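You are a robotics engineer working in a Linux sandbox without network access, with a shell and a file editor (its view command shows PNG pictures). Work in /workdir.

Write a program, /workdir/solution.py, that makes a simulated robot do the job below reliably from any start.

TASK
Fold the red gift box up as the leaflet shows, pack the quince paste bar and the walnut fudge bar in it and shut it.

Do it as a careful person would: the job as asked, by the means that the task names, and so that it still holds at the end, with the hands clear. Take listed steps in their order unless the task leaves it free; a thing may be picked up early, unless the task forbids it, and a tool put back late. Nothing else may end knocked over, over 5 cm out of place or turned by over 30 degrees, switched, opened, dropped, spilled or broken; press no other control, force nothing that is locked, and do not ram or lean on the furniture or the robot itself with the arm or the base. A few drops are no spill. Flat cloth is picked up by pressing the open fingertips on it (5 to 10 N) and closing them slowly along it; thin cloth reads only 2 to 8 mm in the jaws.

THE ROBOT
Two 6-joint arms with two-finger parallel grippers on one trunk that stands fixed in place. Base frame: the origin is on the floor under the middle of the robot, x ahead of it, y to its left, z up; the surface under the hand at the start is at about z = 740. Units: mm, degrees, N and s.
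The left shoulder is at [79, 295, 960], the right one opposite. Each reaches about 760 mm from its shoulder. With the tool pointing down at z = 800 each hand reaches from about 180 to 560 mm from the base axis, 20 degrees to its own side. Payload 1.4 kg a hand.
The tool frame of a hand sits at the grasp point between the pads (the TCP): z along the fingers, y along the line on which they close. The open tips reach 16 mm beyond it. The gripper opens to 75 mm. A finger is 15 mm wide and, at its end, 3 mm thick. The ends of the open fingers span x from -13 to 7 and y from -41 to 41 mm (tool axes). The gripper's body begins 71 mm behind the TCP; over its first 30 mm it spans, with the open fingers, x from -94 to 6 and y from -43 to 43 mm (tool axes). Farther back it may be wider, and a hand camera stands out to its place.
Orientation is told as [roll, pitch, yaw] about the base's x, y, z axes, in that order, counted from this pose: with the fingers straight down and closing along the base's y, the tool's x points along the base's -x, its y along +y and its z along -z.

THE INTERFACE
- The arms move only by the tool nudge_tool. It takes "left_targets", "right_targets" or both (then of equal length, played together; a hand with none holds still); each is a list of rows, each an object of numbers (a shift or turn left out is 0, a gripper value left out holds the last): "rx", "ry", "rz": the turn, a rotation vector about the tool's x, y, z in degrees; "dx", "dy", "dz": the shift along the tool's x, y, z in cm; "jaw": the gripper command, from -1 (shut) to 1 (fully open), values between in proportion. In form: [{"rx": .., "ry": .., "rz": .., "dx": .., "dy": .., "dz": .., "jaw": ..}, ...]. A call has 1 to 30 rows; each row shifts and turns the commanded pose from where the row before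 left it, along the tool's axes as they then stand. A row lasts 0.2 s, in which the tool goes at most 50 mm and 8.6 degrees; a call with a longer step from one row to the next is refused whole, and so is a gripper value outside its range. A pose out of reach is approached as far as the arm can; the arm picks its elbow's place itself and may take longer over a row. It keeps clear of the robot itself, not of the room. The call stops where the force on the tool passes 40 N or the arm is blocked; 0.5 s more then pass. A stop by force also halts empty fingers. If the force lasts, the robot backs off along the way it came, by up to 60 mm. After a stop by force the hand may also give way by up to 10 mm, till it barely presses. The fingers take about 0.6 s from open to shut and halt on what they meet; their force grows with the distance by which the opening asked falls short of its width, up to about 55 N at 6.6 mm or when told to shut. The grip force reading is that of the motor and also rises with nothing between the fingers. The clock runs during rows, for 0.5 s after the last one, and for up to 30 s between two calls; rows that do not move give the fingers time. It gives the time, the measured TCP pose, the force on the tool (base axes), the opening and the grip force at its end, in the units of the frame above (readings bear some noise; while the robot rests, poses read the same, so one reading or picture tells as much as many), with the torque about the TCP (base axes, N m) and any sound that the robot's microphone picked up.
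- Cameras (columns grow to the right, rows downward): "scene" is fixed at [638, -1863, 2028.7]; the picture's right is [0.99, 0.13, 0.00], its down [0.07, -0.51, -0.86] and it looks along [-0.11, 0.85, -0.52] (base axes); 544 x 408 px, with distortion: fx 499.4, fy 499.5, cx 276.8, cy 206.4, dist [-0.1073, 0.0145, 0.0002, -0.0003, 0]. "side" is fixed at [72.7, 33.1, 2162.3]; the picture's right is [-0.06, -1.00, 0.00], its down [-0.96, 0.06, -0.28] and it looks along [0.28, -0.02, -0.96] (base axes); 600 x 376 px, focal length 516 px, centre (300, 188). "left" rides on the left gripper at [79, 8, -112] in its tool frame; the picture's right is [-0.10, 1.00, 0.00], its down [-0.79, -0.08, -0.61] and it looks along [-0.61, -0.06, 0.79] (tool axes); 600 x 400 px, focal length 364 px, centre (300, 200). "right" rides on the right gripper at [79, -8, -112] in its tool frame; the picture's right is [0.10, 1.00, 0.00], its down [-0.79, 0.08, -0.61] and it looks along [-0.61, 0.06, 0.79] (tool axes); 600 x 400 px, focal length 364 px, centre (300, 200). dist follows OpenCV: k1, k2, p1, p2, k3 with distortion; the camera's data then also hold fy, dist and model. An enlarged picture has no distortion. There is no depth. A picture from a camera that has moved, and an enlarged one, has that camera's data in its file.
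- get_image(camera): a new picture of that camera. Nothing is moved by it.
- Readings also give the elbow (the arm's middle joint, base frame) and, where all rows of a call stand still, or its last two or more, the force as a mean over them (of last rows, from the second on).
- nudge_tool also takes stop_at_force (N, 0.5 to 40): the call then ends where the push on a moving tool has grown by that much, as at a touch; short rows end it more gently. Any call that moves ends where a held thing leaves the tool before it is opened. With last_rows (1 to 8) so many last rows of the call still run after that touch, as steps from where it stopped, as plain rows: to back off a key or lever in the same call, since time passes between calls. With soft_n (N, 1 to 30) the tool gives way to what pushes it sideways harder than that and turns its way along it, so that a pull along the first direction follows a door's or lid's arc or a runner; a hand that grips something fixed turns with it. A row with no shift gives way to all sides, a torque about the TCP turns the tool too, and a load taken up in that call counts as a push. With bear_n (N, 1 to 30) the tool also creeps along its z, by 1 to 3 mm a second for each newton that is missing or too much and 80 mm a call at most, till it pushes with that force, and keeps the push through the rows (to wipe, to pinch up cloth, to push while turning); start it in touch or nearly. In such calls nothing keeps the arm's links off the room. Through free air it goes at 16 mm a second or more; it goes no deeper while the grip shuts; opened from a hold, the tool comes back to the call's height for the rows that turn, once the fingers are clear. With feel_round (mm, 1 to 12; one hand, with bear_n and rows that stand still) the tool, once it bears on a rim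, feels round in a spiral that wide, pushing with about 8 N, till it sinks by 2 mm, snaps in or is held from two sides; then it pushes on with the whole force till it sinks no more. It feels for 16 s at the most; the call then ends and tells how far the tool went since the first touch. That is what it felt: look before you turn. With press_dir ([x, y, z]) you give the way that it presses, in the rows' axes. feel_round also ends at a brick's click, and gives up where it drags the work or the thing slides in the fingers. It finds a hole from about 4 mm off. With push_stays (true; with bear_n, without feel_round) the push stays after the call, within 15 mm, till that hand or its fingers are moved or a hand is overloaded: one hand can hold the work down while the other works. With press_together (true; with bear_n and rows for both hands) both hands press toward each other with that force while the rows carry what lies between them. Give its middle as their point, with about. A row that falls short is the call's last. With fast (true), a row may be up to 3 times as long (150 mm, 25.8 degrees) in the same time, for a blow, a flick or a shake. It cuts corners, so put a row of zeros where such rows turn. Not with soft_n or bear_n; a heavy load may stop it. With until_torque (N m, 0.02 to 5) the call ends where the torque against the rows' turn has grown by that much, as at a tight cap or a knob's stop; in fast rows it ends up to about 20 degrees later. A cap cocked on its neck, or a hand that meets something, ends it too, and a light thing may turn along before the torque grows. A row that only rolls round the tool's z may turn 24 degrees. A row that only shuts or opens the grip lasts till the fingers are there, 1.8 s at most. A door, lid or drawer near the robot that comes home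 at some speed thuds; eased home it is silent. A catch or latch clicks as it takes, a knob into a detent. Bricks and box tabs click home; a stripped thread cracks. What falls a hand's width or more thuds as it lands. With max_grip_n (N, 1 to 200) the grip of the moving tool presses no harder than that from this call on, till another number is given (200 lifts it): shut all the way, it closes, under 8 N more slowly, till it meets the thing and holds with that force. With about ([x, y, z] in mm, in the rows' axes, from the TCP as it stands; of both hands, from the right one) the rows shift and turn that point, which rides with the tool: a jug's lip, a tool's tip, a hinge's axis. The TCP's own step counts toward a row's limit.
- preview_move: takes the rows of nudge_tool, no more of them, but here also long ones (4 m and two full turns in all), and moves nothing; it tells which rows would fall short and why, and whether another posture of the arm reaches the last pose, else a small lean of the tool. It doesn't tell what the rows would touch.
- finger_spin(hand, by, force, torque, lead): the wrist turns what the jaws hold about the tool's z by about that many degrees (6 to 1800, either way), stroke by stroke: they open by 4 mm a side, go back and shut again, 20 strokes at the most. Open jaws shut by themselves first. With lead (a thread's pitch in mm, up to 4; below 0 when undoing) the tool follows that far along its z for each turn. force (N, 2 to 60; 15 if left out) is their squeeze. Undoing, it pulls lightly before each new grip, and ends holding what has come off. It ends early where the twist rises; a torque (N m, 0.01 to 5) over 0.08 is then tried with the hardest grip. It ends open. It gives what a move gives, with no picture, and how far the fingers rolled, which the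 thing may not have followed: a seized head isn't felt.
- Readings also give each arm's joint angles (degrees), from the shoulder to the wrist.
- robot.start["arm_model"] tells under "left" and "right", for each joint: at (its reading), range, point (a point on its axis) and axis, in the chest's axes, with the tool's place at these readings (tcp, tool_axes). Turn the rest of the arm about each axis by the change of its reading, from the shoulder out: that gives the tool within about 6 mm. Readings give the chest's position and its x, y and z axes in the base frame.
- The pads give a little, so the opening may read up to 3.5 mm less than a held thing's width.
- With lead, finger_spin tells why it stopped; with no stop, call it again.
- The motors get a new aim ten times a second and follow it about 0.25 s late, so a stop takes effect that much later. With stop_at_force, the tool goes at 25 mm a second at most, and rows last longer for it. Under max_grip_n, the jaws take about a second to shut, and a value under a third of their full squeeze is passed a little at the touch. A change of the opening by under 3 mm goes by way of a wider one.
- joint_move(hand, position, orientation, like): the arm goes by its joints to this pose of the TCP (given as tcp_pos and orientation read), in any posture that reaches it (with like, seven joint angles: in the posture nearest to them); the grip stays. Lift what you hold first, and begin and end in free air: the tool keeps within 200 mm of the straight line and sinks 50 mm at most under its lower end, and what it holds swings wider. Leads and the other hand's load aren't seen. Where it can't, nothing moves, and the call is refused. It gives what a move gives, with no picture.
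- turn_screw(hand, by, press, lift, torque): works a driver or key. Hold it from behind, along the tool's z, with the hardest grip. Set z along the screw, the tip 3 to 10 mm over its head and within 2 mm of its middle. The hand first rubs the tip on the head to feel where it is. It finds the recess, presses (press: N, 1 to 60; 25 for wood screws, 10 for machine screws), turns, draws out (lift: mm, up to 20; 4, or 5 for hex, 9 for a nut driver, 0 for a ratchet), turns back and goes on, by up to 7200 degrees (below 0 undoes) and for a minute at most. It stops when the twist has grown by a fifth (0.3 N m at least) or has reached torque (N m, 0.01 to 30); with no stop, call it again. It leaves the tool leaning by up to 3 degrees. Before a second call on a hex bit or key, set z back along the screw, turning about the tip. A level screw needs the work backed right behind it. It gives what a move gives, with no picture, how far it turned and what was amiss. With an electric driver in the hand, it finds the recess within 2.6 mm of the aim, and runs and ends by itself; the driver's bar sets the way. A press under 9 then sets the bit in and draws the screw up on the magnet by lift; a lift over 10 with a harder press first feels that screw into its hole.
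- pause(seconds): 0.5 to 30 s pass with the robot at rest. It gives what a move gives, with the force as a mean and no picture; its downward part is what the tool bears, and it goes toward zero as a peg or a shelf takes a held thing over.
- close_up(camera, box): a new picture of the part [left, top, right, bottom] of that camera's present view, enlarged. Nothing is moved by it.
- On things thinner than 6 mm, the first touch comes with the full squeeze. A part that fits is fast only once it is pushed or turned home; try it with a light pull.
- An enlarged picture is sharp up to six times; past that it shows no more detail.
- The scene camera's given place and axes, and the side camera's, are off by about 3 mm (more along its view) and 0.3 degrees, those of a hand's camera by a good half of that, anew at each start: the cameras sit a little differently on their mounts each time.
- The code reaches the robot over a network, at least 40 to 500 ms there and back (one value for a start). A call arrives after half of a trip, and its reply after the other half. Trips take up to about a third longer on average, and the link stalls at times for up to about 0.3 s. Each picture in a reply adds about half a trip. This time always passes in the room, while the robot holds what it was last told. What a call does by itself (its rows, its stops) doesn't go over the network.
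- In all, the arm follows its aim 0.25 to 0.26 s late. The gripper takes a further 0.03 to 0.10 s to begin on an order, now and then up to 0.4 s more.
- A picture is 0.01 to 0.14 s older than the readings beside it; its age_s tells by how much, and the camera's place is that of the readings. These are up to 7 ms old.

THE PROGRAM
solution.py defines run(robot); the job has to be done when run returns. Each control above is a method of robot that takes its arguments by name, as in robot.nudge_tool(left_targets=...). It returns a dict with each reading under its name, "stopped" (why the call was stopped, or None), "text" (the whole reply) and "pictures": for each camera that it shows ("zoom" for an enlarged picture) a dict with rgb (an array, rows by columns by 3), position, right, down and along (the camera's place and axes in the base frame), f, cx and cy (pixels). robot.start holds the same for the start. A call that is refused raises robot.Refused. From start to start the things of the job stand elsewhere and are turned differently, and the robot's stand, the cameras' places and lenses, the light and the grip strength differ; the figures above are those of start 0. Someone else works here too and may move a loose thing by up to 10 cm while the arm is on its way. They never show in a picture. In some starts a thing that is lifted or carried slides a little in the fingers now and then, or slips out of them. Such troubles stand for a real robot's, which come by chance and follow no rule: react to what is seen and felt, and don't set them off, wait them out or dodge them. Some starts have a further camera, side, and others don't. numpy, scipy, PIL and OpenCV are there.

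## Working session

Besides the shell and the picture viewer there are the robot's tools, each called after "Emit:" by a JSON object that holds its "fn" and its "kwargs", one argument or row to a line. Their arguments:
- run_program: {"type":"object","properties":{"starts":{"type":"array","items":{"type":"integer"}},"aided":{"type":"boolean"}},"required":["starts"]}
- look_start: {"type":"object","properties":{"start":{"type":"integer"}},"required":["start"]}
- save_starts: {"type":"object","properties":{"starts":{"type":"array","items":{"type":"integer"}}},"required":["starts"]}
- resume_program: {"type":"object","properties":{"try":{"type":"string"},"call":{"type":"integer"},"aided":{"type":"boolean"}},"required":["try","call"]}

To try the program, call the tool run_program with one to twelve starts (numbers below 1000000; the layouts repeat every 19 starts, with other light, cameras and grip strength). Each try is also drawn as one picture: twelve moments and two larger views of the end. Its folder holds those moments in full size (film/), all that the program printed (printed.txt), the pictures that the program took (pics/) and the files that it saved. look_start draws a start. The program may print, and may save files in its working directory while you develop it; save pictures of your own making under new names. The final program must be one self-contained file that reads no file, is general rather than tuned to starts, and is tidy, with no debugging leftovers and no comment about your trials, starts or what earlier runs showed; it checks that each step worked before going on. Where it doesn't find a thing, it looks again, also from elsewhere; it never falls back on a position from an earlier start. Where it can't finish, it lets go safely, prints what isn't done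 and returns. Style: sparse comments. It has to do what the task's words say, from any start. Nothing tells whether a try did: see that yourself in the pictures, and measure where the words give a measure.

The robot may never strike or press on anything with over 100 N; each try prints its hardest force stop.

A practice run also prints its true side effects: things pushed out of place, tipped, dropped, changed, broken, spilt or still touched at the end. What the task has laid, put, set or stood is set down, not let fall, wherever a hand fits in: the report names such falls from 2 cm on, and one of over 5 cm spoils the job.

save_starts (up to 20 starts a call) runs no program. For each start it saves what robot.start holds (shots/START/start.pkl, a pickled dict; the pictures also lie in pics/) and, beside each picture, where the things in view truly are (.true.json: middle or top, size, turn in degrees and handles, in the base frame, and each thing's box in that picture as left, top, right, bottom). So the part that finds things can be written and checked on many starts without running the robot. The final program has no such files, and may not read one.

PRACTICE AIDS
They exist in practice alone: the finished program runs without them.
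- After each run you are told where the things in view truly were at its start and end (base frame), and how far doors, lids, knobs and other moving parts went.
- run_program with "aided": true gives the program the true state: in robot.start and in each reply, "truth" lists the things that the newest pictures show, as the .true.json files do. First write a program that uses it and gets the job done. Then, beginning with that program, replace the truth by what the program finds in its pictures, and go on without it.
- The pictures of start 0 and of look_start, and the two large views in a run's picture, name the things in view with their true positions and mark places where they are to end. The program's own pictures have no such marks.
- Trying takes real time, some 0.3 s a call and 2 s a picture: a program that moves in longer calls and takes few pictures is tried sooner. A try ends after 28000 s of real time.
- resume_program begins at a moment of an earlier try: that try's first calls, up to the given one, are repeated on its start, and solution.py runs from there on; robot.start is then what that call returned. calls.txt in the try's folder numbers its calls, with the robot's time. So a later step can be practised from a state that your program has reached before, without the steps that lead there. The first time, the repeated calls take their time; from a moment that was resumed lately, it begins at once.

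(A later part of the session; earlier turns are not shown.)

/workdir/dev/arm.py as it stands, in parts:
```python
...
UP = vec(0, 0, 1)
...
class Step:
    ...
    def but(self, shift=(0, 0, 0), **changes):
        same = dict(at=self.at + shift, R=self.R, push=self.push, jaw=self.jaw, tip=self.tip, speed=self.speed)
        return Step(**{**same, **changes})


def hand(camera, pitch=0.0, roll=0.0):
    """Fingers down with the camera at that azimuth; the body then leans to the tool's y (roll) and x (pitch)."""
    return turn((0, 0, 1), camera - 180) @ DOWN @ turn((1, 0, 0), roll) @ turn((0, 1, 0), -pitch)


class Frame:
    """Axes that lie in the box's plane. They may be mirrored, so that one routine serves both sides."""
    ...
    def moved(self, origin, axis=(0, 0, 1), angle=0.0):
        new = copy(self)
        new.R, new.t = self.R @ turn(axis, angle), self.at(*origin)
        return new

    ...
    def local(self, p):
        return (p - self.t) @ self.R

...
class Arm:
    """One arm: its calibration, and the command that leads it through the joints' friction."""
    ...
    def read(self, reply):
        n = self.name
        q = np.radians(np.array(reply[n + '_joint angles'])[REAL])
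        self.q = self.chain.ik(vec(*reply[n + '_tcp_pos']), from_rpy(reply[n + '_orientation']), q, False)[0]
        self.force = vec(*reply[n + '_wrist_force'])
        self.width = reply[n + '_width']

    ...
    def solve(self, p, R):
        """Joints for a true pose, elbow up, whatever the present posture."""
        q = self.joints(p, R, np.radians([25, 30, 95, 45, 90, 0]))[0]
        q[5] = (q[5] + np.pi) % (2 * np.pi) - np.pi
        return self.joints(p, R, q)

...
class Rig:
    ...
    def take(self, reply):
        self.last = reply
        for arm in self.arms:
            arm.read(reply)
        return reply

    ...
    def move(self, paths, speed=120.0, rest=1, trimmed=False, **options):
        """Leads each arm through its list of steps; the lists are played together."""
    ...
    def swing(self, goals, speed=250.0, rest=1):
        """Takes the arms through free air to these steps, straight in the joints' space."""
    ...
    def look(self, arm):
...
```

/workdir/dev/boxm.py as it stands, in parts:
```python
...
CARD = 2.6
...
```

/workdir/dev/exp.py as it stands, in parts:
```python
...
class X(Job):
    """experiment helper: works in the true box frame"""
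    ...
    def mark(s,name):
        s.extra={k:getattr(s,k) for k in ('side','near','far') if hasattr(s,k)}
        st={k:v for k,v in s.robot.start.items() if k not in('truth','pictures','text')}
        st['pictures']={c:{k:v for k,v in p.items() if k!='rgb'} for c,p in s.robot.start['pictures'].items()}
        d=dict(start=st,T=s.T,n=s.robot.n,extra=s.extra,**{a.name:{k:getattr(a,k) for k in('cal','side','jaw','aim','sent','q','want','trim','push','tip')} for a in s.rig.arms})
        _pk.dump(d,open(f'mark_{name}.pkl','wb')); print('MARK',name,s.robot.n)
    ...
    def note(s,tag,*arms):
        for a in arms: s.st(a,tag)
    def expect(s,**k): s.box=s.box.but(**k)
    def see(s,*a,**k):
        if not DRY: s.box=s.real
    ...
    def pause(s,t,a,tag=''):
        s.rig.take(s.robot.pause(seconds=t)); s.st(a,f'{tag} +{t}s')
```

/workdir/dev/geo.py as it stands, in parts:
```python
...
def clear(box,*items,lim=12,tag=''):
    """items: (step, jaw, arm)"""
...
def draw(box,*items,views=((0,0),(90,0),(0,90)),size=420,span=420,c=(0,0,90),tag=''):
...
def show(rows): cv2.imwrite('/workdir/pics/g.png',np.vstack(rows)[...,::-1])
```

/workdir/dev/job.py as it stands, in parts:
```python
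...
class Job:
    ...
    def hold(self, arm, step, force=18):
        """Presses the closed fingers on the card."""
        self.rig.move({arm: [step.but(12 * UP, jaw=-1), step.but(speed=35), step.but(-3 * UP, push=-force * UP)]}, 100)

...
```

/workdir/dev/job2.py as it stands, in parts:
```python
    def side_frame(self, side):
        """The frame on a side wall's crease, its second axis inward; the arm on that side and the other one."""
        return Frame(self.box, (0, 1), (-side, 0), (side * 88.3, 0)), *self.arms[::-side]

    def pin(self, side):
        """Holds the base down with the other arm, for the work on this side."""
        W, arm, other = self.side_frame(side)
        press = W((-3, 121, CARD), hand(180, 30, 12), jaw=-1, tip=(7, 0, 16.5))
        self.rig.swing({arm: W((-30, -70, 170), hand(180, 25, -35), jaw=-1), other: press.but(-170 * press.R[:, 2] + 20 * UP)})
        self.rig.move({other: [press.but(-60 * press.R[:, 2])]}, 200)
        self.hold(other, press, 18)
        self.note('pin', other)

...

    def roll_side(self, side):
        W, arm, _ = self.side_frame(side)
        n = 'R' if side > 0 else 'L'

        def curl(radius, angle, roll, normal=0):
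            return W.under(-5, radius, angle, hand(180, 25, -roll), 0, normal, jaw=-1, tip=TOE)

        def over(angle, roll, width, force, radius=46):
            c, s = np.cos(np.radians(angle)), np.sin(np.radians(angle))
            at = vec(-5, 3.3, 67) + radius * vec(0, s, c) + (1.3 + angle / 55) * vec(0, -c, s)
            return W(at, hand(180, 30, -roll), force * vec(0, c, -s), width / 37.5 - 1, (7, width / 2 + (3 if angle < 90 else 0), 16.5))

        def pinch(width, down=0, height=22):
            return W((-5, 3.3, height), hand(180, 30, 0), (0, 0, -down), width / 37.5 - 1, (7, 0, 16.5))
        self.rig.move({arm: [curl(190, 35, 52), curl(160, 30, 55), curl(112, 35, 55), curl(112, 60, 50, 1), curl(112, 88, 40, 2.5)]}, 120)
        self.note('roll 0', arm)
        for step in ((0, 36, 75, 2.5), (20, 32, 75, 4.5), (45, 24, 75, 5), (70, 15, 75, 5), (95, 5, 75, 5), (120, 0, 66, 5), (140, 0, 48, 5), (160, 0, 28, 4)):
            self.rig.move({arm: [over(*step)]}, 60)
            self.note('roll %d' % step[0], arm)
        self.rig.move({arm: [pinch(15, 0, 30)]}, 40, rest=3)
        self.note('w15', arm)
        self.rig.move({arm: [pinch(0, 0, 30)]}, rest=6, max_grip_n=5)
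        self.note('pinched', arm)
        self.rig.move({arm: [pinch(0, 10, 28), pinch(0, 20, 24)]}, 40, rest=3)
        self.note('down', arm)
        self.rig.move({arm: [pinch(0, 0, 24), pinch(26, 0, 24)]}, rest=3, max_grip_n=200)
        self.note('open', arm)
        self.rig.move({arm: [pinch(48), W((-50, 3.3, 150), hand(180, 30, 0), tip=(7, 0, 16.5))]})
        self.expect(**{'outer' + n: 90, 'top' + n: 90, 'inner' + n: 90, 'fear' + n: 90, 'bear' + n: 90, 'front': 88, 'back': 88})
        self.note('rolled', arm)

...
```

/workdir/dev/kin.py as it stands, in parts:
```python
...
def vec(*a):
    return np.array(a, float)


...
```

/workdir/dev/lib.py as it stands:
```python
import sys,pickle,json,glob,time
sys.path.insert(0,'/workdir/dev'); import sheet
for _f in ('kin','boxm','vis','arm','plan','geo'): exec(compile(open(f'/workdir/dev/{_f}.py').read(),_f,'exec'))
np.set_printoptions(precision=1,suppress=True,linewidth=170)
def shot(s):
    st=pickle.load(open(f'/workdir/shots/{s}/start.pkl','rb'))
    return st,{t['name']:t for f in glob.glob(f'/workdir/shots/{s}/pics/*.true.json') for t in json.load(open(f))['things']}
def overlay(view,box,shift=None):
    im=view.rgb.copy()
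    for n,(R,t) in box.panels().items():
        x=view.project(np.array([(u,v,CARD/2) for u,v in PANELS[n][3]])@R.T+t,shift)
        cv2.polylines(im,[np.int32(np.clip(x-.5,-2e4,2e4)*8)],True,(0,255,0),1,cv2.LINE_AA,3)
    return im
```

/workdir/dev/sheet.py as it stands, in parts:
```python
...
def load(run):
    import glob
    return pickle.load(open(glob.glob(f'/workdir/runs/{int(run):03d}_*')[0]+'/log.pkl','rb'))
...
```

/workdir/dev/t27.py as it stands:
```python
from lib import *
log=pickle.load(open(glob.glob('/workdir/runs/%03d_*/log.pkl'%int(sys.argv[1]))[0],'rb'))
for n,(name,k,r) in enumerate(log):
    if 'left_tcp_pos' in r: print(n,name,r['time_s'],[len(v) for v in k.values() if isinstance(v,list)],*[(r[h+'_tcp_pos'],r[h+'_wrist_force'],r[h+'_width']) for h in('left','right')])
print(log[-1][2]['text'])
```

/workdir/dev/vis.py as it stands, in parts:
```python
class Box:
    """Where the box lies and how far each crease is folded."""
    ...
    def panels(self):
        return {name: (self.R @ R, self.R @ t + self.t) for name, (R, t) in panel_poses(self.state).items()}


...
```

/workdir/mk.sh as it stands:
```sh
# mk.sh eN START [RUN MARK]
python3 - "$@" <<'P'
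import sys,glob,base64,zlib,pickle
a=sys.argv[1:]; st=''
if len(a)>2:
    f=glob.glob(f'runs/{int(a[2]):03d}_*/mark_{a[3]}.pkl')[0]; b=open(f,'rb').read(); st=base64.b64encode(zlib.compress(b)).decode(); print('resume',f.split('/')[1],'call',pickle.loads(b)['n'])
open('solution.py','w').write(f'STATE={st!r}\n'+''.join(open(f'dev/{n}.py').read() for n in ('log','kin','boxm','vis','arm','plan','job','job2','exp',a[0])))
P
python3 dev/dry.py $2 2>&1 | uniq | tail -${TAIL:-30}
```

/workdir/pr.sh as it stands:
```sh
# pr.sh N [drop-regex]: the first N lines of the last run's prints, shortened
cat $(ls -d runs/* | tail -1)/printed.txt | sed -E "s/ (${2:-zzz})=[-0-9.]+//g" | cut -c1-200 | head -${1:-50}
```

```bash
cd /workdir; cat > dev/t28.py <<'E'
from lib import *
st,_=shot(17); A={1:Arm('right',st),-1:Arm('left',st)}
rows=[]
for xc in (430,445):
  side=1
  box=Box(xc,0,-90,front=86,back=86,lid=0,**{k+n:v for n in 'LR' for k,v in dict(fear=90,bear=90,outer=90,top=80,inner=100).items()})
  W=Frame(box,(0,1),(-side,0),(side*88.3,0))
  pin=W((-3, 116, CARD), hand(180, 28, 5), jaw=-1, tip=(7, 0, 16.5))
  F=W.moved((54.1+64.7*np.cos(np.radians(86)),11.7,66),(0,1,0),0)
  for pitch,roll in ((35,0),(45,0),(45,-10)):
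    for th,az,w in ((-30,12,75),(0,12,75),(45,12,75),(90,10,75),(120,8,60),(155,6,22)):
        c,s=np.cos(np.radians(th)),np.sin(np.radians(th))
        stp=F(vec(-46*s+2*c,-46*c-2*s,52),hand(90+az,-pitch,roll),jaw=w/37.5-1,tip=(7,-w/2-(3 if th<90 else 0),16.5))
        b=box.but(wingR=max(th,0))
        clear(b,(stp,None,A[side]),(pin,None,A[-side]),lim=8,tag=f'{xc} p{pitch} r{roll} th={th} q={np.degrees(A[side].solve(stp.p,stp.R)[0]).round()}')
        if xc==445 and pitch==45 and roll==0 and th in(0,155): rows.append(draw(b,(stp,None,A[side]),(pin,None,A[-side]),span=440,c=(40,30,140)))
show(rows)
E
python3 dev/t28.py | sed 's/1:base.tip 0//'
```

```text
   REACH 4 [ 5. 82.  9. 93. 55. 82.]
430 p35 r0 th=-30 q=[ 5. 82.  9. 93. 55. 82.] | 
430 p35 r0 th=0 q=[ 5. 64. 45. 76. 55. 81.] | 0:wingR/tip 0(deep 4), 
430 p35 r0 th=45 q=[ 7. 53. 65. 65. 55. 83.] | 0:wingR/tip 0(deep 1), 
430 p35 r0 th=90 q=[11. 48. 76. 56. 55. 91.] | 0:wingR/tip 1, 
430 p35 r0 th=120 q=[13. 46. 79. 51. 55. 96.] | 0:wingR/tip 2, 
430 p35 r0 th=155 q=[ 15.  45.  80.  48.  56. 101.] | 0:lid/tip 0(deep 25), 0:tuck/fing 0(deep 3), 0:wingR/fing 0(deep 25), , HANDS tip/body 32
   REACH 7 [ 3. 89.  2. 98. 46. 78.]
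430 p45 r0 th=-30 q=[ 3. 89.  2. 98. 46. 78.] | 
430 p45 r0 th=0 q=[ 3. 69. 42. 79. 46. 77.] | 0:wingR/tip 0(deep 4), 
430 p45 r0 th=45 q=[ 4. 57. 64. 66. 46. 79.] | 0:wingR/tip 0(deep 1), 
430 p45 r0 th=90 q=[ 8. 51. 77. 54. 45. 88.] | 0:wingR/tip 1, 
430 p45 r0 th=120 q=[11. 49. 81. 48. 45. 94.] | 0:wingR/tip 2, 
430 p45 r0 th=155 q=[ 13.  47.  84.  42.  45. 100.] | 0:lid/tip 0(deep 25), 0:wingR/fing 0(deep 22), , HANDS tip/body 32
430 p45 r-10 th=-30 q=[ 3. 66. 46. 67. 44. 77.] | 
430 p45 r-10 th=0 q=[ 2. 59. 61. 61. 44. 76.] | 0:wingR/tip 0(deep 5), 
430 p45 r-10 th=45 q=[ 4. 50. 77. 51. 44. 79.] | 0:wingR/tip 0(deep 1), 
430 p45 r-10 th=90 q=[ 8. 44. 88. 40. 45. 87.] | 0:wingR/tip 1, 
430 p45 r-10 th=120 q=[11. 42. 92. 33. 46. 94.] | 0:wingR/tip 2, 
430 p45 r-10 th=155 q=[ 13.  42.  94.  27.  47. 100.] | 0:lid/tip 0(deep 19), 0:tuck/fing 5, 0:wingR/fing 0(deep 18), , HANDS tip/body 32
   REACH 18 [ 5. 68. 38. 78. 55. 82.]
445 p35 r0 th=-30 q=[ 5. 68. 38. 78. 55. 82.] | 
   REACH 0 [ 5. 87. -0. 99. 55. 81.]
445 p35 r0 th=0 q=[ 5. 87. -0. 99. 55. 81.] | 0:wingR/tip 0(deep 4), 
445 p35 r0 th=45 q=[ 6. 58. 57. 69. 55. 83.] | 0:wingR/tip 0(deep 1), 
445 p35 r0 th=90 q=[10. 51. 69. 59. 55. 90.] | 0:wingR/tip 1, 
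445 p35 r0 th=120 q=[13. 49. 73. 55. 55. 96.] | 0:wingR/tip 2, 
445 p35 r0 th=155 q=[ 15.  49.  74.  51.  55. 101.] | 0:lid/tip 0(deep 25), 0:tuck/fing 0(deep 3), 0:wingR/fing 0(deep 25), , HANDS tip/body 32
   REACH 21 [ 3. 71. 38. 78. 46. 79.]
445 p45 r0 th=-30 q=[ 3. 71. 38. 78. 46. 79.] | 
   REACH 0 [ 3. 81. 17. 91. 46. 77.]
445 p45 r0 th=0 q=[ 3. 81. 17. 91. 46. 77.] | 0:wingR/tip 0(deep 4), 
   REACH 0 [ 3. 81. 17. 91. 46. 77.]
445 p45 r0 th=45 q=[ 4. 62. 56. 70. 46. 79.] | 0:wingR/tip 0(deep 1), 
445 p45 r0 th=90 q=[ 8. 54. 70. 58. 45. 87.] | 0:wingR/tip 1, 
445 p45 r0 th=120 q=[11. 52. 75. 51. 45. 94.] | 0:wingR/tip 2, 
445 p45 r0 th=155 q=[13. 50. 78. 45. 45. 99.] | 0:lid/tip 0(deep 25), 0:wingR/fing 0(deep 22), , HANDS tip/body 32
   REACH 0 [ 3. 90. -3. 92. 44. 77.]
445 p45 r-10 th=-30 q=[ 3. 90. -3. 92. 44. 77.] | 
445 p45 r-10 th=0 q=[ 2. 63. 52. 65. 44. 76.] | 0:wingR/tip 0(deep 5), 
445 p45 r-10 th=45 q=[ 4. 53. 70. 54. 44. 79.] | 0:wingR/tip 0(deep 1), 
445 p45 r-10 th=90 q=[ 8. 47. 82. 43. 45. 87.] | 0:wingR/tip 1, 
445 p45 r-10 th=120 q=[11. 45. 86. 36. 46. 94.] | 0:wingR/tip 2, 
445 p45 r-10 th=155 q=[13. 45. 89. 30. 47. 99.] | 0:lid/tip 0(deep 19), 0:tuck/fing 5, 0:wingR/fing 0(deep 18), , HANDS tip/body 32
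```

```bash
cd /workdir; python3 - <<'P'
s=open('dev/job2.py').read()
s=s.replace("press = W((-3, 121, CARD), hand(180, 30, 12)","press = W((-3, 119, CARD), hand(180, 28, 6)")
s=s.replace("self.hold(other, press, 18)","self.hold(other, press, 16)")
a=s.index("        for step in ((0, 36, 75, 2.5)"); b=s.index("        self.note('w15', arm)")
s=s[:a]+"""        self.rig.move({arm: [over(0, 36, 75, 2.5), over(20, 32, 75, 4.5), over(45, 24, 75, 5), over(70, 15, 75, 5), over(95, 5, 75, 5),
                             over(115, 0, 75, 5)]}, 45)
        self.note('roll 115', arm)
        self.rig.move({arm: [over(125, 0, 64, 5), over(140, 0, 50, 5)]}, 25)
        self.note('roll 140', arm)
        held = other.step()
        self.rig.move({arm: [over(160, 0, 28, 4)], other: [held.but(push=-6 * UP)]}, 25)
        self.note('roll 160', arm)
        self.rig.move({arm: [pinch(15, 0, 28)]}, 40, rest=3)
"""+s[b:]
s=s.replace("""    def roll_side(self, side):
        W, arm, _ =""","""    def roll_side(self, side):
        W, arm, other =""")
s=s.replace("self.rig.move({arm: [pinch(0, 0, 30)]}, rest=6, max_grip_n=5)","self.rig.move({arm: [pinch(0, 0, 28)]}, rest=6, max_grip_n=5)")
s=s.replace("pinch(0, 10, 28), pinch(0, 20, 24)","pinch(0, 10, 26), pinch(0, 19, 24)")
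s=s.replace("""        self.rig.move({arm: [pinch(48), W((-50, 3.3, 150), hand(180, 30, 0), tip=(7, 0, 16.5))]})
""","""        self.rig.move({arm: [pinch(48, 0, 26), W((-50, 3.3, 150), hand(180, 30, 0), tip=(7, 0, 16.5))], other: [held, held]})
""")
s+='''
    def fold_wing(self, side):
        W, arm, _ = self.side_frame(side)
        name = 'wing' + ('R' if side > 0 else 'L')
        E, t = self.box.panels()['lid']
        F = W.moved(W.local(E @ vec(side * 76.6, 171, CARD / 2) + t))

        def around(angle, width, force=0.0, radius=46, speed=None):
            c, s = np.cos(np.radians(angle)), np.sin(np.radians(angle))
            R = hand(102 - angle / 26, -45, min(0, (angle - 120) / 8))
            return F(vec(1.3 * c - radius * s, -1.3 * s - radius * c, 0), R, force * vec(-c, s, 0), width / 37.5 - 1,
                     (7, -width / 2 - (3 if angle < 90 else 0), 16.5), speed)
        self.rig.swing({arm: around(0, 0, radius=100).but(F.R @ vec(-40, 0, 40))})
        self.rig.move({arm: [around(-12, 0, radius=90), around(-22, 0, radius=50)]}, 120)
        self.note('behind', arm)
        for step in ((0, 0, 2), (20, 0, 4), (40, 25, 4.5), (60, 50, 4.5), (80, 75, 4.5), (100, 75, 4.5), (120, 70, 4), (140, 46, 2), (155, 24, 0)):
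            self.rig.move({arm: [around(*step)]}, 50)
            self.note('wing %d' % step[0], arm)
        self.rig.take(self.robot.pause(seconds=5))
        self.note('held', arm)
        self.rig.move({arm: [around(150, 50), around(125, 72), around(95, 75), around(60, 75, radius=70, speed=80)]}, 40)
        self.rig.move({arm: [around(60, 0, radius=130)]})
        self.expect(**{name: 91})
        self.note('wing off', arm)
'''
open('dev/job2.py','w').write(s)
P
cat > dev/e24.py <<'E'
def go(robot):
    x=X(robot)
    x.look((100,30,60),w=90)
    W,arm,other=x.side_frame(1); st=other.step(); x.rig.move({other:[st.but(R=W((0,0,0),hand(180,28,6)).R,push=-16*UP)]})
    x.roll_side(1); x.mark('rollR'); x.look((90,60,120),w=70); x.see()
    x.fold_wing(1); x.mark('wingR'); x.look(w=200)
E
HIT=1 sh mk.sh e24 17 60 outerR
```

```text
resume 060_start17 call 143
ARMS CLOSE -1 [407.  46. 732.] [410. -94. 775.]
call 150 touch r/fearR/fing@0
ARMS CLOSE 10 [407.  46. 732.] [418. -75. 802.]
ARMS CLOSE 3 [407.  46. 732.] [ 361. -106.  729.]
call 153 touch r/front/body@0 r/fearR/body@0 r/outerR/fing@0 r/innerR/body@0 r/fearR/fing@1 r/bearR/fing@3
ARMS CLOSE 1 [407.  46. 732.] [412. -79. 782.]
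call 166 touch r/lid/fing@0 r/wingR/body@0 r/wingR/fing@1
call 168 touch r/wingR/body@0
sim time 50.20000000000006
```

```bash
cd /workdir; sed -i 's/press = W((-3, 119, CARD), hand(180, 28, 6)/press = W((-10, 123, CARD), hand(180, 22, 12)/' dev/job2.py; sed -i 's/hand(180,28,6)/hand(180,23,12)/' dev/e24.py; HIT=1 sh mk.sh e24 17 60 outerR
```

```text
resume 060_start17 call 143
call 150 touch r/fearR/fing@0
call 153 touch r/front/body@0 r/fearR/body@0 r/outerR/fing@0 r/innerR/body@0 r/fearR/fing@1 r/bearR/fing@3
call 166 touch r/lid/fing@0 r/wingR/body@0 r/wingR/fing@1
call 168 touch r/wingR/body@0
sim time 50.40000000000006
```

Emit:
{"fn": "resume_program", "kwargs": {
  "try": "060_start17",
  "call": 143,
  "aided": true
}}

```text
start 17: the program crashed; ended at 399 s after 7 calls; force stops 0; side effects: gift box is still touched; gift box right side is still touched; gift box right inner is still touched; picture: runs/061_start17/film.png
truly, at the start (base frame, mm): red gift box middle [458.0, -45.0, 741.0], turned -49.0 degrees; quince paste bar middle [435.0, 341.0, 749.0], turned -130.0 degrees; red gift box inside top [461.0, -43.0, 743.0], turned -49.0 degrees; walnut fudge bar middle [392.0, -300.0, 749.0], turned -36.0 degrees; red gift box left inner wall middle [333.0, 101.0, 741.0], turned to 0.0 degrees (shut 90.0, open 0.0); red gift box left wall top middle [356.0, 74.0, 741.0], turned to 0.0 degrees (shut 90.0, open 0.0); red gift box left front ear middle [322.0, -18.0, 741.0], turned to -0.0 degrees (shut 90.0, open 0.0); red gift box left outer wall middle [379.0, 47.0, 741.0], turned to -0.0 degrees (shut 90.0, open 0.0); red gift box left back ear middle [452.0, 93.0, 741.0], turned to 0.0 degrees (shut 90.0, open 0.0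); red gift box front wall middle [392.0, -101.0, 741.0], turned to 0.0 degrees (shut 90.0, open 0.0); red gift box left lid wing middle [522.0, 143.0, 741.0], turned to 0.0 degrees (shut 90.0, open 0.0); red gift box back wall middle [524.0, 11.0, 741.0], turned to -0.0 degrees (shut 90.0, open 0.0); red gift box right front ear middle [464.0, -183.0, 741.0], turned to -0.0 degrees (shut 90.0, open 0.0); red gift box lid middle [588.0, 66.0, 741.0], turned to -0.0 degrees (shut 90.0, open 0.0); red gift box right outer wall middle [536.0, -137.0, 741.0], turned to -0.0 degrees (shut 90.0, open 0.0)
truly, at the end (base frame, mm): red gift box middle [428.0, -4.0, 741.0], turned -91.0 degrees; quince paste bar middle [435.0, 341.0, 749.0], turned -130.0 degrees; red gift box inside top [432.0, -4.0, 743.0], turned -91.0 degrees; walnut fudge bar middle [391.0, -300.0, 749.0], turned -35.0 degrees; red gift box right inner wall middle [427.0, -81.0, 777.0], turned to 99.0 degrees (shut 90.0, open 0.0); red gift box right outer wall middle [427.0, -92.0, 774.0], turned to 90.3 degrees (shut 90.0, open 0.0); red gift box right wall top middle [427.0, -89.0, 808.0], turned to 72.5 degrees (shut 90.0, open 0.0); red gift box right front ear middle [394.0, -87.0, 775.0], turned to 92.3 degrees (shut 90.0, open 0.0); red gift box right back ear middle [461.0, -89.0, 775.0], turned to 92.1 degrees (shut 90.0, open 0.0); red gift box left inner wall middle [430.0, 77.0, 776.0], turned to 100.1 degrees (shut 90.0, open 0.0); red gift box left outer wall middle [430.0, 84.0, 774.0], turned to 89.6 degrees (shut 90.0, open 0.0); red gift box front wall middle [371.0, -3.0, 774.0], turned to 84.6 degrees (shut 90.0, open 0.0); red gift box left wall top middle [430.0, 81.0, 807.0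], turned to 79.1 degrees (shut 90.0, open 0.0); red gift box back wall middle [486.0, -5.0, 774.0], turned to 83.3 degrees (shut 90.0, open 0.0); red gift box right lid wing middle [500.0, -107.0, 857.0], turned to 0.0 degrees (shut 90.0, open 0.0); red gift box lid middle [502.0, -6.0, 857.0], turned to -6.2 degrees (shut 90.0, open 0.0)
truly, parts that move: red gift box left inner wall turns from 90 (shut) to 0 (open) degrees: 0 at the start, 0 to 100.1 on the way, 100.1 at the end; red gift box left wall top turns from 90 (shut) to 0 (open) degrees: 0 at the start, 0 to 79.1 on the way, 79.1 at the end; red gift box left front ear turns from 90 (shut) to 0 (open) degrees: -0 at the start, -0 to -0 on the way, -0 at the end; red gift box left outer wall turns from 90 (shut) to 0 (open) degrees: -0 at the start, -0 to 89.6 on the way, 89.6 at the end; red gift box left back ear turns from 90 (shut) to 0 (open) degrees: 0 at the start, 0 to 0 on the way, 0 at the end; red gift box front wall turns from 90 (shut) to 0 (open) degrees: 0 at the start, 0 to 84.6 on the way, 84.6 at the end; red gift box left lid wing turns from 90 (shut) to 0 (open) degrees: 0 at the start, 0 to 1.3 on the way, 1.3 at the end; red gift box back wall turns from 90 (shut) to 0 (open) degrees: -0 at the start, -0 to 83.3 on the way, 83.3 at the end
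   look innerL=100 topL=79 outerL=90 front=85 wingL=1.3 back=83 fearR=98 lid=-6 outerR=40 topR=16 innerR=1.4 bearR=94 box 428,-3,741 -91 0
roll 0 r 146 tip (88 -10 113) err (6 5 0) rot (1 -1 -1) F (1 0 -2) w0.0 g38 | innerL=100 topL=79 outerL=90 front=85 back=83 fearR=98 lid=-6 outerR=81 topR=20 innerR=2.7 bearR=94 box 428,-3,741 -91 0
roll 115 r 147 tip (52 -9 39) err (-11 4 12) rot (1 2 1) F (1 -3 2) w75.1 g0 | innerL=100 topL=79 outerL=90 front=85 back=83 fearR=90 lid=-6 outerR=87 topR=80 innerR=53 bearR=89 box 428,-3,741 -91 0
roll 140 r 148 tip (65 -3 26) err (-12 -2 9) rot (-1 2 1) F (-2 0 4) w49.8 g0 | innerL=100 topL=79 outerL=90 front=85 back=83 fearR=90 lid=-6 outerR=89 topR=89 innerR=65 bearR=89 box 428,-3,741 -91 0
roll 160 r 149 tip (72 -2 21) err (-7 -3 4) rot (-1 2 1) F (-2 -1 3) w28.2 g0 | innerL=100 topL=79 outerL=90 front=85 back=83 fearR=89 lid=-6 outerR=89 topR=88 innerR=76 bearR=89 box 428,-3,741 -91 0
real time 26.6 calls 150
Traceback (most recent call last):
  File "solution.py", line 993, in run
    try: go(robot)
         ~~^^^^^^^
  File "solution.py", line 1069, in go
    x.roll_side(1); x.mark('rollR'); x.look((90,60,120),w=70); x.see()
    ~~~~~~~~~~~^^^
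  File "solution.py", line 926, in roll_side
    self.rig.move({arm: [pinch(15, 0, 28)]}, 40, rest=3)
    ~~~~~~~~~~~~~^^^^^^^^^^^^^^^^^^^^^^^^^^^^^^^^^^^^^^^
  File "solution.py", line 547, in move
    return self.play(rows, **options)
           ~~~~~~~~~^^^^^^^^^^^^^^^^^
  File "solution.py", line 516, in play
    raise Failed(reply['stopped'])
<run_path>.Failed: stopped in row 4 (right hand): the held thing left the tool; the commanded pose is now the measured one
```

```bash
cd /workdir; sh pr.sh 40 'innerL|topL|fearL|outerL|bearL|wingL|fearR|bearR'
```

```text
   look front=85 back=83 lid=-6 outerR=40 topR=16 innerR=1.4 box 428,-3,741 -91 0
roll 0 r 146 tip (88 -10 113) err (6 5 0) rot (1 -1 -1) F (1 0 -2) w0.0 g38 | front=85 back=83 lid=-6 outerR=81 topR=20 innerR=2.7 box 428,-3,741 -91 0
roll 115 r 147 tip (52 -9 39) err (-11 4 12) rot (1 2 1) F (1 -3 2) w75.1 g0 | front=85 back=83 lid=-6 outerR=87 topR=80 innerR=53 box 428,-3,741 -91 0
roll 140 r 148 tip (65 -3 26) err (-12 -2 9) rot (-1 2 1) F (-2 0 4) w49.8 g0 | front=85 back=83 lid=-6 outerR=89 topR=89 innerR=65 box 428,-3,741 -91 0
roll 160 r 149 tip (72 -2 21) err (-7 -3 4) rot (-1 2 1) F (-2 -1 3) w28.2 g0 | front=85 back=83 lid=-6 outerR=89 topR=88 innerR=76 box 428,-3,741 -91 0
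real time 26.6 calls 150
Traceback (most recent call last):
  File "solution.py", line 993, in run
    try: go(robot)
         ~~^^^^^^^
  File "solution.py", line 1069, in go
    x.roll_side(1); x.mark('rollR'); x.look((90,60,120),w=70); x.see()
    ~~~~~~~~~~~^^^
  File "solution.py", line 926, in roll_side
    self.rig.move({arm: [pinch(15, 0, 28)]}, 40, rest=3)
    ~~~~~~~~~~~~~^^^^^^^^^^^^^^^^^^^^^^^^^^^^^^^^^^^^^^^
  File "solution.py", line 547, in move
    return self.play(rows, **options)
           ~~~~~~~~~^^^^^^^^^^^^^^^^^
  File "solution.py", line 516, in play
    raise Failed(reply['stopped'])
<run_path>.Failed: stopped in row 4 (right hand): the held thing left the tool; the commanded pose is now the measured one
```

```bash
cd /workdir; sed -i 's/self.rig.move({arm: \[pinch(15, 0, 28)\]}, 40, rest=3)/self.rig.move({arm: [pinch(28, 0, 26)]}, 40)/; s/self.rig.move({arm: \[pinch(0, 0, 28)\]}, rest=6, max_grip_n=5)/self.rig.move({arm: [pinch(0, 0, 26)]}, rest=8, max_grip_n=6)/' dev/job2.py; HIT=1 sh mk.sh e24 17 60 outerR
```

```text
resume 060_start17 call 143
call 150 touch r/fearR/fing@0
call 151 touch r/fearR/fing@0 r/bearR/fing@0
call 153 touch r/front/body@0 r/fearR/fing@0 r/outerR/fing@0 r/bearR/fing@3
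call 166 touch r/lid/fing@0 r/wingR/body@0 r/wingR/fing@1
call 168 touch r/wingR/body@0
sim time 50.600000000000065
```

Emit:
{"fn": "resume_program", "kwargs": {
  "try": "060_start17",
  "call": 143,
  "aided": true
}}

```text
start 17: the program ran to its end; ended at 436 s after 27 calls; force stops 0; side effects: gift box is still touched; picture: runs/062_start17/film.png
truly, at the start (base frame, mm): red gift box middle [458.0, -45.0, 741.0], turned -49.0 degrees; quince paste bar middle [435.0, 341.0, 749.0], turned -130.0 degrees; red gift box inside top [461.0, -43.0, 743.0], turned -49.0 degrees; walnut fudge bar middle [392.0, -300.0, 749.0], turned -36.0 degrees; red gift box left inner wall middle [333.0, 101.0, 741.0], turned to 0.0 degrees (shut 90.0, open 0.0); red gift box left wall top middle [356.0, 74.0, 741.0], turned to 0.0 degrees (shut 90.0, open 0.0); red gift box left front ear middle [322.0, -18.0, 741.0], turned to -0.0 degrees (shut 90.0, open 0.0); red gift box left outer wall middle [379.0, 47.0, 741.0], turned to -0.0 degrees (shut 90.0, open 0.0); red gift box left back ear middle [452.0, 93.0, 741.0], turned to 0.0 degrees (shut 90.0, open 0.0); red gift box front wall middle [392.0, -101.0, 741.0], turned to 0.0 degrees (shut 90.0, open 0.0); red gift box left lid wing middle [522.0, 143.0, 741.0], turned to 0.0 degrees (shut 90.0, open 0.0); red gift box back wall middle [524.0, 11.0, 741.0], turned to -0.0 degrees (shut 90.0, open 0.0); red gift box right front ear middle [464.0, -183.0, 741.0], turned to -0.0 degrees (shut 90.0, open 0.0); red gift box lid middle [588.0, 66.0, 741.0], turned to -0.0 degrees (shut 90.0, open 0.0); red gift box right outer wall middle [536.0, -137.0, 741.0], turned to -0.0 degrees (shut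 90.0, open 0.0)
truly, at the end (base frame, mm): red gift box middle [429.0, -3.0, 741.0], turned -91.0 degrees; quince paste bar middle [435.0, 341.0, 749.0], turned -130.0 degrees; red gift box inside top [433.0, -3.0, 743.0], turned -91.0 degrees; walnut fudge bar middle [391.0, -300.0, 749.0], turned -35.0 degrees; red gift box left inner wall middle [431.0, 78.0, 776.0], turned to 100.2 degrees (shut 90.0, open 0.0); red gift box left outer wall middle [431.0, 85.0, 774.0], turned to 89.6 degrees (shut 90.0, open 0.0); red gift box left front ear middle [397.0, 83.0, 775.0], turned to 89.4 degrees (shut 90.0, open 0.0); red gift box front wall middle [372.0, -2.0, 774.0], turned to 84.6 degrees (shut 90.0, open 0.0); red gift box left wall top middle [431.0, 82.0, 807.0], turned to 79.0 degrees (shut 90.0, open 0.0); red gift box back wall middle [485.0, -4.0, 774.0], turned to 86.1 degrees (shut 90.0, open 0.0); red gift box right wall top middle [427.0, -132.0, 796.0], turned to 47.7 degrees (shut 90.0, open 0.0); red gift box right inner wall middle [428.0, -100.0, 808.0], turned to 64.7 degrees (shut 90.0, open 0.0); red gift box right outer wall middle [427.0, -112.0, 767.0], turned to 51.1 degrees (shut 90.0, open 0.0); red gift box right front ear middle [395.0, -88.0, 775.0], turned to 87.7 degrees (shut 90.0, open 0.0); red gift box right lid wing middle [486.0, -103.0, 860.0], turned to 21.1 degrees (shut 90.0, open 0.0); red gift box lid middle [496.0, -4.0, 858.0], turned to -5.5 degrees (shut 90.0, open 0.0)
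truly, parts that move: red gift box left inner wall turns from 90 (shut) to 0 (open) degrees: 0 at the start, 0 to 100.2 on the way, 100.2 at the end; red gift box left wall top turns from 90 (shut) to 0 (open) degrees: 0 at the start, 0 to 79.1 on the way, 79 at the end; red gift box left front ear turns from 90 (shut) to 0 (open) degrees: -0 at the start, -0 to 89.4 on the way, 89.4 at the end; red gift box left outer wall turns from 90 (shut) to 0 (open) degrees: -0 at the start, -0 to 89.6 on the way, 89.6 at the end; red gift box left back ear turns from 90 (shut) to 0 (open) degrees: 0 at the start, 0 to 0 on the way, 0 at the end; red gift box front wall turns from 90 (shut) to 0 (open) degrees: 0 at the start, 0 to 84.6 on the way, 84.6 at the end; red gift box left lid wing turns from 90 (shut) to 0 (open) degrees: 0 at the start, 0 to 1.3 on the way, 1.3 at the end; red gift box back wall turns from 90 (shut) to 0 (open) degrees: -0 at the start, -0 to 86.1 on the way, 86.1 at the end
ox 428,-3,741 -91 0
wing 0 r 158 tip (119 71 108) err (4 4 9) rot (1 0 0) F (1 6 -1) w0.1 g38 | innerL=100 topL=79 outerL=90 front=85 back=83 fearR=90 lid=-5 outerR=90 topR=69 innerR=109 wingR=6 bearR=90 box 428,-3,741 -91 0
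wing 20 r 159 tip (117 55 109) err (3 4 7) rot (0 -1 0) F (3 7 -1) w0.1 g38 | innerL=100 topL=79 outerL=90 front=85 back=85 fearR=90 lid=-2.2 outerR=90 topR=69 innerR=109 wingR=14 bearR=90 box 428,-3,741 -91 0
wing 40 r 160 tip (108 34 110) err (5 11 6) rot (2 -1 -1) F (2 0 -2) w25.3 g0 | innerL=100 topL=79 outerL=90 front=85 back=85 fearR=90 lid=-2.9 outerR=90 topR=69 innerR=109 wingR=46 bearR=90 box 428,-3,741 -91 0
wing 60 r 161 tip (89 24 118) err (12 10 -2) rot (2 -1 -1) F (0 -5 1) w50.3 g0 | innerL=100 topL=79 outerL=90 front=85 back=86 lid=-6 outerR=90 tuck=-1.0 topR=69 innerR=109 wingR=21 bearR=90 box 428,-3,741 -91 0
wing 80 r 162 tip (72 21 122) err (13 7 -6) rot (1 -1 -1) F (1 -5 1) w74.6 g0 | innerL=100 topL=79 outerL=90 front=85 back=86 lid=-6 outerR=90 tuck=-1.0 topR=69 innerR=109 wingR=21 bearR=90 box 428,-3,741 -91 0
wing 100 r 163 tip (57 28 124) err (13 0 -7) rot (0 -2 0) F (0 -3 1) w74.6 g0 | innerL=100 topL=79 outerL=90 front=85 back=86 lid=-6 outerR=90 tuck=-1.0 topR=69 innerR=109 wingR=21 bearR=90 box 428,-3,741 -91 0
wing 120 r 164 tip (47 33 124) err (8 0 -8) rot (0 -1 0) F (1 -6 0) w69.4 g0 | innerL=100 topL=79 outerL=90 front=85 back=86 lid=-6 outerR=90 tuck=-1.0 topR=69 innerR=109 wingR=21 bearR=90 box 428,-3,741 -91 0
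wing 140 r 165 tip (43 48 122) err (-1 -5 -6) rot (0 -1 1) F (3 6 2) w45.7 g0 | innerL=100 topL=79 outerL=90 front=85 back=86 lid=-7 outerR=90 tuck=-1.0 topR=69 innerR=109 wingR=15 bearR=90 box 428,-3,741 -91 0
wing 155 r 166 tip (42 58 120) err (-7 -7 -4) rot (0 0 2) F (5 6 2) w23.8 g0 | innerL=100 topL=79 outerL=90 front=85 back=85 lid=-9 outerR=90 tuck=-1.0 topR=69 innerR=109 wingR=8 bearR=90 box 429,-3,741 -91 0
held r 167 tip (42 58 120) err (-7 -7 -4) rot (0 0 2) F (4 3 3) w23.8 g0 | innerL=100 topL=79 outerL=90 front=85 back=85 fearR=88 lid=-9 tuck=-1.0 topR=48 innerR=65 wingR=8 bearR=89 box 429,-3,741 -91 0
wing off r 169 tip (144 -41 112) err (-1 2 4) rot (0 0 0) F (0 3 -1) w0.2 g37 | innerL=100 topL=79 outerL=90 front=85 back=86 fearR=88 lid=-6 outerR=51 topR=48 innerR=65 wingR=21 bearR=89 box 429,-3,741 -91 0
MARK wingR 169
   look innerL=100 topL=79 fearL=89 outerL=90 front=85 back=86 fearR=88 lid=-6 outerR=51 topR=48 innerR=65 wingR=21 box 429,-3,741 -91 0
real time 86.7 calls 170
```

```bash
cd /workdir; sh pr.sh 14 'innerL|topL|fearL|outerL|bearL|wingL|fearR|bearR'
```

```text
   look front=85 back=83 lid=-6 outerR=40 topR=16 innerR=1.4 box 428,-3,741 -91 0
roll 0 r 146 tip (88 -10 113) err (6 5 0) rot (1 0 -1) F (1 0 -2) w0.0 g38 | front=85 back=83 lid=-6 outerR=81 topR=20 innerR=2.6 box 428,-3,741 -91 0
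roll 115 r 147 tip (53 -10 38) err (-11 5 13) rot (1 2 0) F (1 -2 1) w74.8 g0 | front=85 back=83 lid=-6 outerR=88 topR=82 innerR=52 box 428,-3,741 -91 0
roll 140 r 148 tip (66 -4 24) err (-13 -1 10) rot (-1 3 1) F (-1 -1 3) w50.6 g0 | front=85 back=83 lid=-6 outerR=89 topR=89 innerR=66 box 428,-3,741 -91 0
roll 160 r 149 tip (72 -3 20) err (-7 -2 5) rot (-1 2 1) F (-2 0 3) w28.5 g1 | front=85 back=83 lid=-6 outerR=89 topR=89 innerR=76 box 428,-3,741 -91 0
w15 r 150 tip (78 -2 25) err (7 -3 1) rot (-1 -1 -1) F (-4 3 -1) w28.5 g0 | front=85 back=83 lid=-6 outerR=89 topR=86 innerR=70 box 428,-3,741 -91 0
pinched r 151 tip (81 -3 25) err (4 -2 1) rot (-1 -1 0) F (-2 4 0) w19.8 g4 | front=85 back=83 lid=-6 outerR=89 topR=86 innerR=80 box 428,-3,741 -91 0
down r 152 tip (79 -6 15) err (6 1 9) rot (-1 -2 -1) F (-1 -2 17) w20.5 g8 | front=85 back=83 lid=-6 outerR=89 topR=86 innerR=80 box 428,-3,741 -91 0
open r 153 tip (89 -7 17) err (-4 2 7) rot (0 0 0) F (1 -1 -1) w26.3 g0 | front=85 back=83 lid=-6 outerR=90 topR=69 innerR=109 box 428,-3,741 -91 0
rolled r 154 tip (86 -51 152) err (-1 1 -2) rot (0 1 0) F (1 0 -2) w48.4 g0 | front=85 back=83 lid=-6 outerR=90 topR=69 innerR=109 box 428,-3,741 -91 0
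MARK rollR 154
   look front=85 back=83 lid=-6 outerR=90 topR=69 innerR=109 box 428,-3,741 -91 0
behind r 157 tip (120 90 107) err (3 3 9) rot (0 0 0) F (0 3 -2) w0.1 g38 | front=85 back=83 lid=-6 outerR=90 topR=69 innerR=109 box 428,-3,741 -91 0
wing 0 r 158 tip (119 71 108) err (4 4 9) rot (1 0 0) F (1 6 -1) w0.1 g38 | front=85 back=83 lid=-5 outerR=90 topR=69 innerR=109 wingR=6 box 428,-3,741 -91 0
```

```bash
cd /workdir; python3 dev/t27.py 61 | cut -c1-200 | head -22; grep -h -B1 -A1 "stopped in" runs/*/calls.txt | head -20; head -5 runs/061*/calls.txt; python3 - <<'P'
import pickle,glob
for f in sorted(glob.glob('runs/*/log.pkl')):
    try: L=pickle.load(open(f,'rb'))
    except Exception as e: continue
    for i,(n,k,r) in enumerate(L):
        if r.get('stopped'):
            p=L[i-1][2]
            print(f[5:8],[x for x in k if 'targets' in x],r['stopped'][:90],'| before',p.get('left_wrist_force'),p.get('right_wrist_force'),'after',r['left_wrist_force'],r['right_wrist_force'])
P
```

```text
0 start 385.7 [] ([423.5, 34.5, 753.6], [-6.5, 3.7, 24.5], 0.1) ([410.4, -221.1, 926.9], [-1.3, 1.3, -1.8], 29.5)
2 nudge_tool 387.1 [3] ([426.0, 34.9, 755.2], [-4.9, 3.2, 18.9], 0.1) ([410.9, -221.2, 927.7], [-1.0, 1.0, -2.2], 29.5)
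3 nudge_tool 390.6 [14] ([426.1, 34.9, 755.2], [-5.2, 2.7, 19.3], 0.1) ([411.6, -97.6, 879.1], [-0.3, -1.1, -2.2], 0.0)
4 nudge_tool 394.8 [18] ([426.2, 34.9, 755.2], [-5.3, 2.2, 19.5], 0.1) ([410.9, -76.6, 809.3], [-2.7, -0.5, 2.5], 75.1)
5 nudge_tool 396.4 [5] ([426.3, 34.8, 755.2], [-4.8, 2.1, 18.6], 0.1) ([416.9, -75.7, 796.3], [0.2, 1.5, 3.7], 49.8)
6 nudge_tool 397.6 [3, 3] ([426.9, 33.9, 756.8], [-4.3, 2.1, 6.1], 0.1) ([418.7, -73.1, 791.7], [-0.9, 2.1, 3.2], 28.2)
7 nudge_tool 399.1 [4] ([427.6, 32.8, 757.9], [-1.7, 2.1, 2.6], 0.1) ([420.2, -72.5, 794.6], [0.2, -0.6, -1.3], 15.2)
time_s: 399.1
left_tcp_pos: [427.6, 32.8, 757.9]
left_orientation: [-13.4, -22.0, 0.5]
left_wrist_force: [-1.7, 2.1, 2.6]
left_mean force: [-2.89, 1.79, 7.01]
left_wrist_torque: [0.0, -0.06, 0.04]
left_width: 0.1
left_grip_force: 38.1
left_joint angles: [33.4, 41.5, 0.0, 103.6, 9.4, 90.6, 31.1]
left_elbow: [221.5, 194.9, 1157.3]
right_tcp_pos: [420.2, -72.5, 794.6]
right_orientation: [4.7, -34.3, -4.8]
right_wrist_force: [0.2, -0.6, -1.3]
right_mean force: [2.81, 1.81, -1.56]
right_wrist_torque: [0.16, 0.02, 0.06]
1 1.4 s joint_move
2 2.6 s joint_move
3 5.5 s nudge_tool
4 5.6 s get_image
5 10.3 s nudge_tool
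006 ['right_targets', 'left_targets'] stopped in row 18 (right hand): the force on the tool passed its limit at 40 N (the readin | before [3.4, -0.6, 0.9] [5.2, -0.7, 1.0] after [4.6, -3.5, -2.1] [-1.9, 0.8, 0.4]
021 ['left_targets'] stopped in row 5 (left hand): the arm was blocked (hand on the other arm); the commanded p | before [2.1, 0.6, 5.8] [-1.4, 0.1, 25.7] after [0.1, -0.5, -0.2] [1.0, -1.3, 5.4]
026 ['left_targets'] stopped in row 13 (left hand): the force on the tool passed its limit at 40 N (the reading | before [-4.8, -0.9, 0.1] [-3.2, -4.2, 20.7] after [-3.4, -2.7, 1.9] [-0.7, -1.3, 4.2]
035 ['left_targets'] stopped in row 14 (left hand): the force on the tool passed its limit at 40 N (the reading | before [5.6, 0.1, -0.3] [-5.4, -4.7, 25.0] after [0.3, 0.6, 1.9] [-0.6, -1.3, 4.5]
053 ['left_targets'] stopped in row 2 (left hand): the force on the tool passed its limit at 40 N (the readings | before [-11.1, 2.2, 28.4] [-4.3, -2.8, 21.7] after [-0.5, 1.0, 1.8] [-2.4, -1.6, 6.6]
060 ['right_targets'] stopped in row 2 (left hand): the force on the tool passed its limit at 40 N (the readings | before [-5.9, 3.9, 24.0] [-0.2, 2.4, 2.8] after [0.1, 0.9, 0.4] [0.3, -1.5, 3.5]
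061 ['right_targets'] stopped in row 4 (right hand): the held thing left the tool; the commanded pose is now the | before [-4.3, 2.1, 6.1] [-0.9, 2.1, 3.2] after [-1.7, 2.1, 2.6] [0.2, -0.6, -1.3]
```

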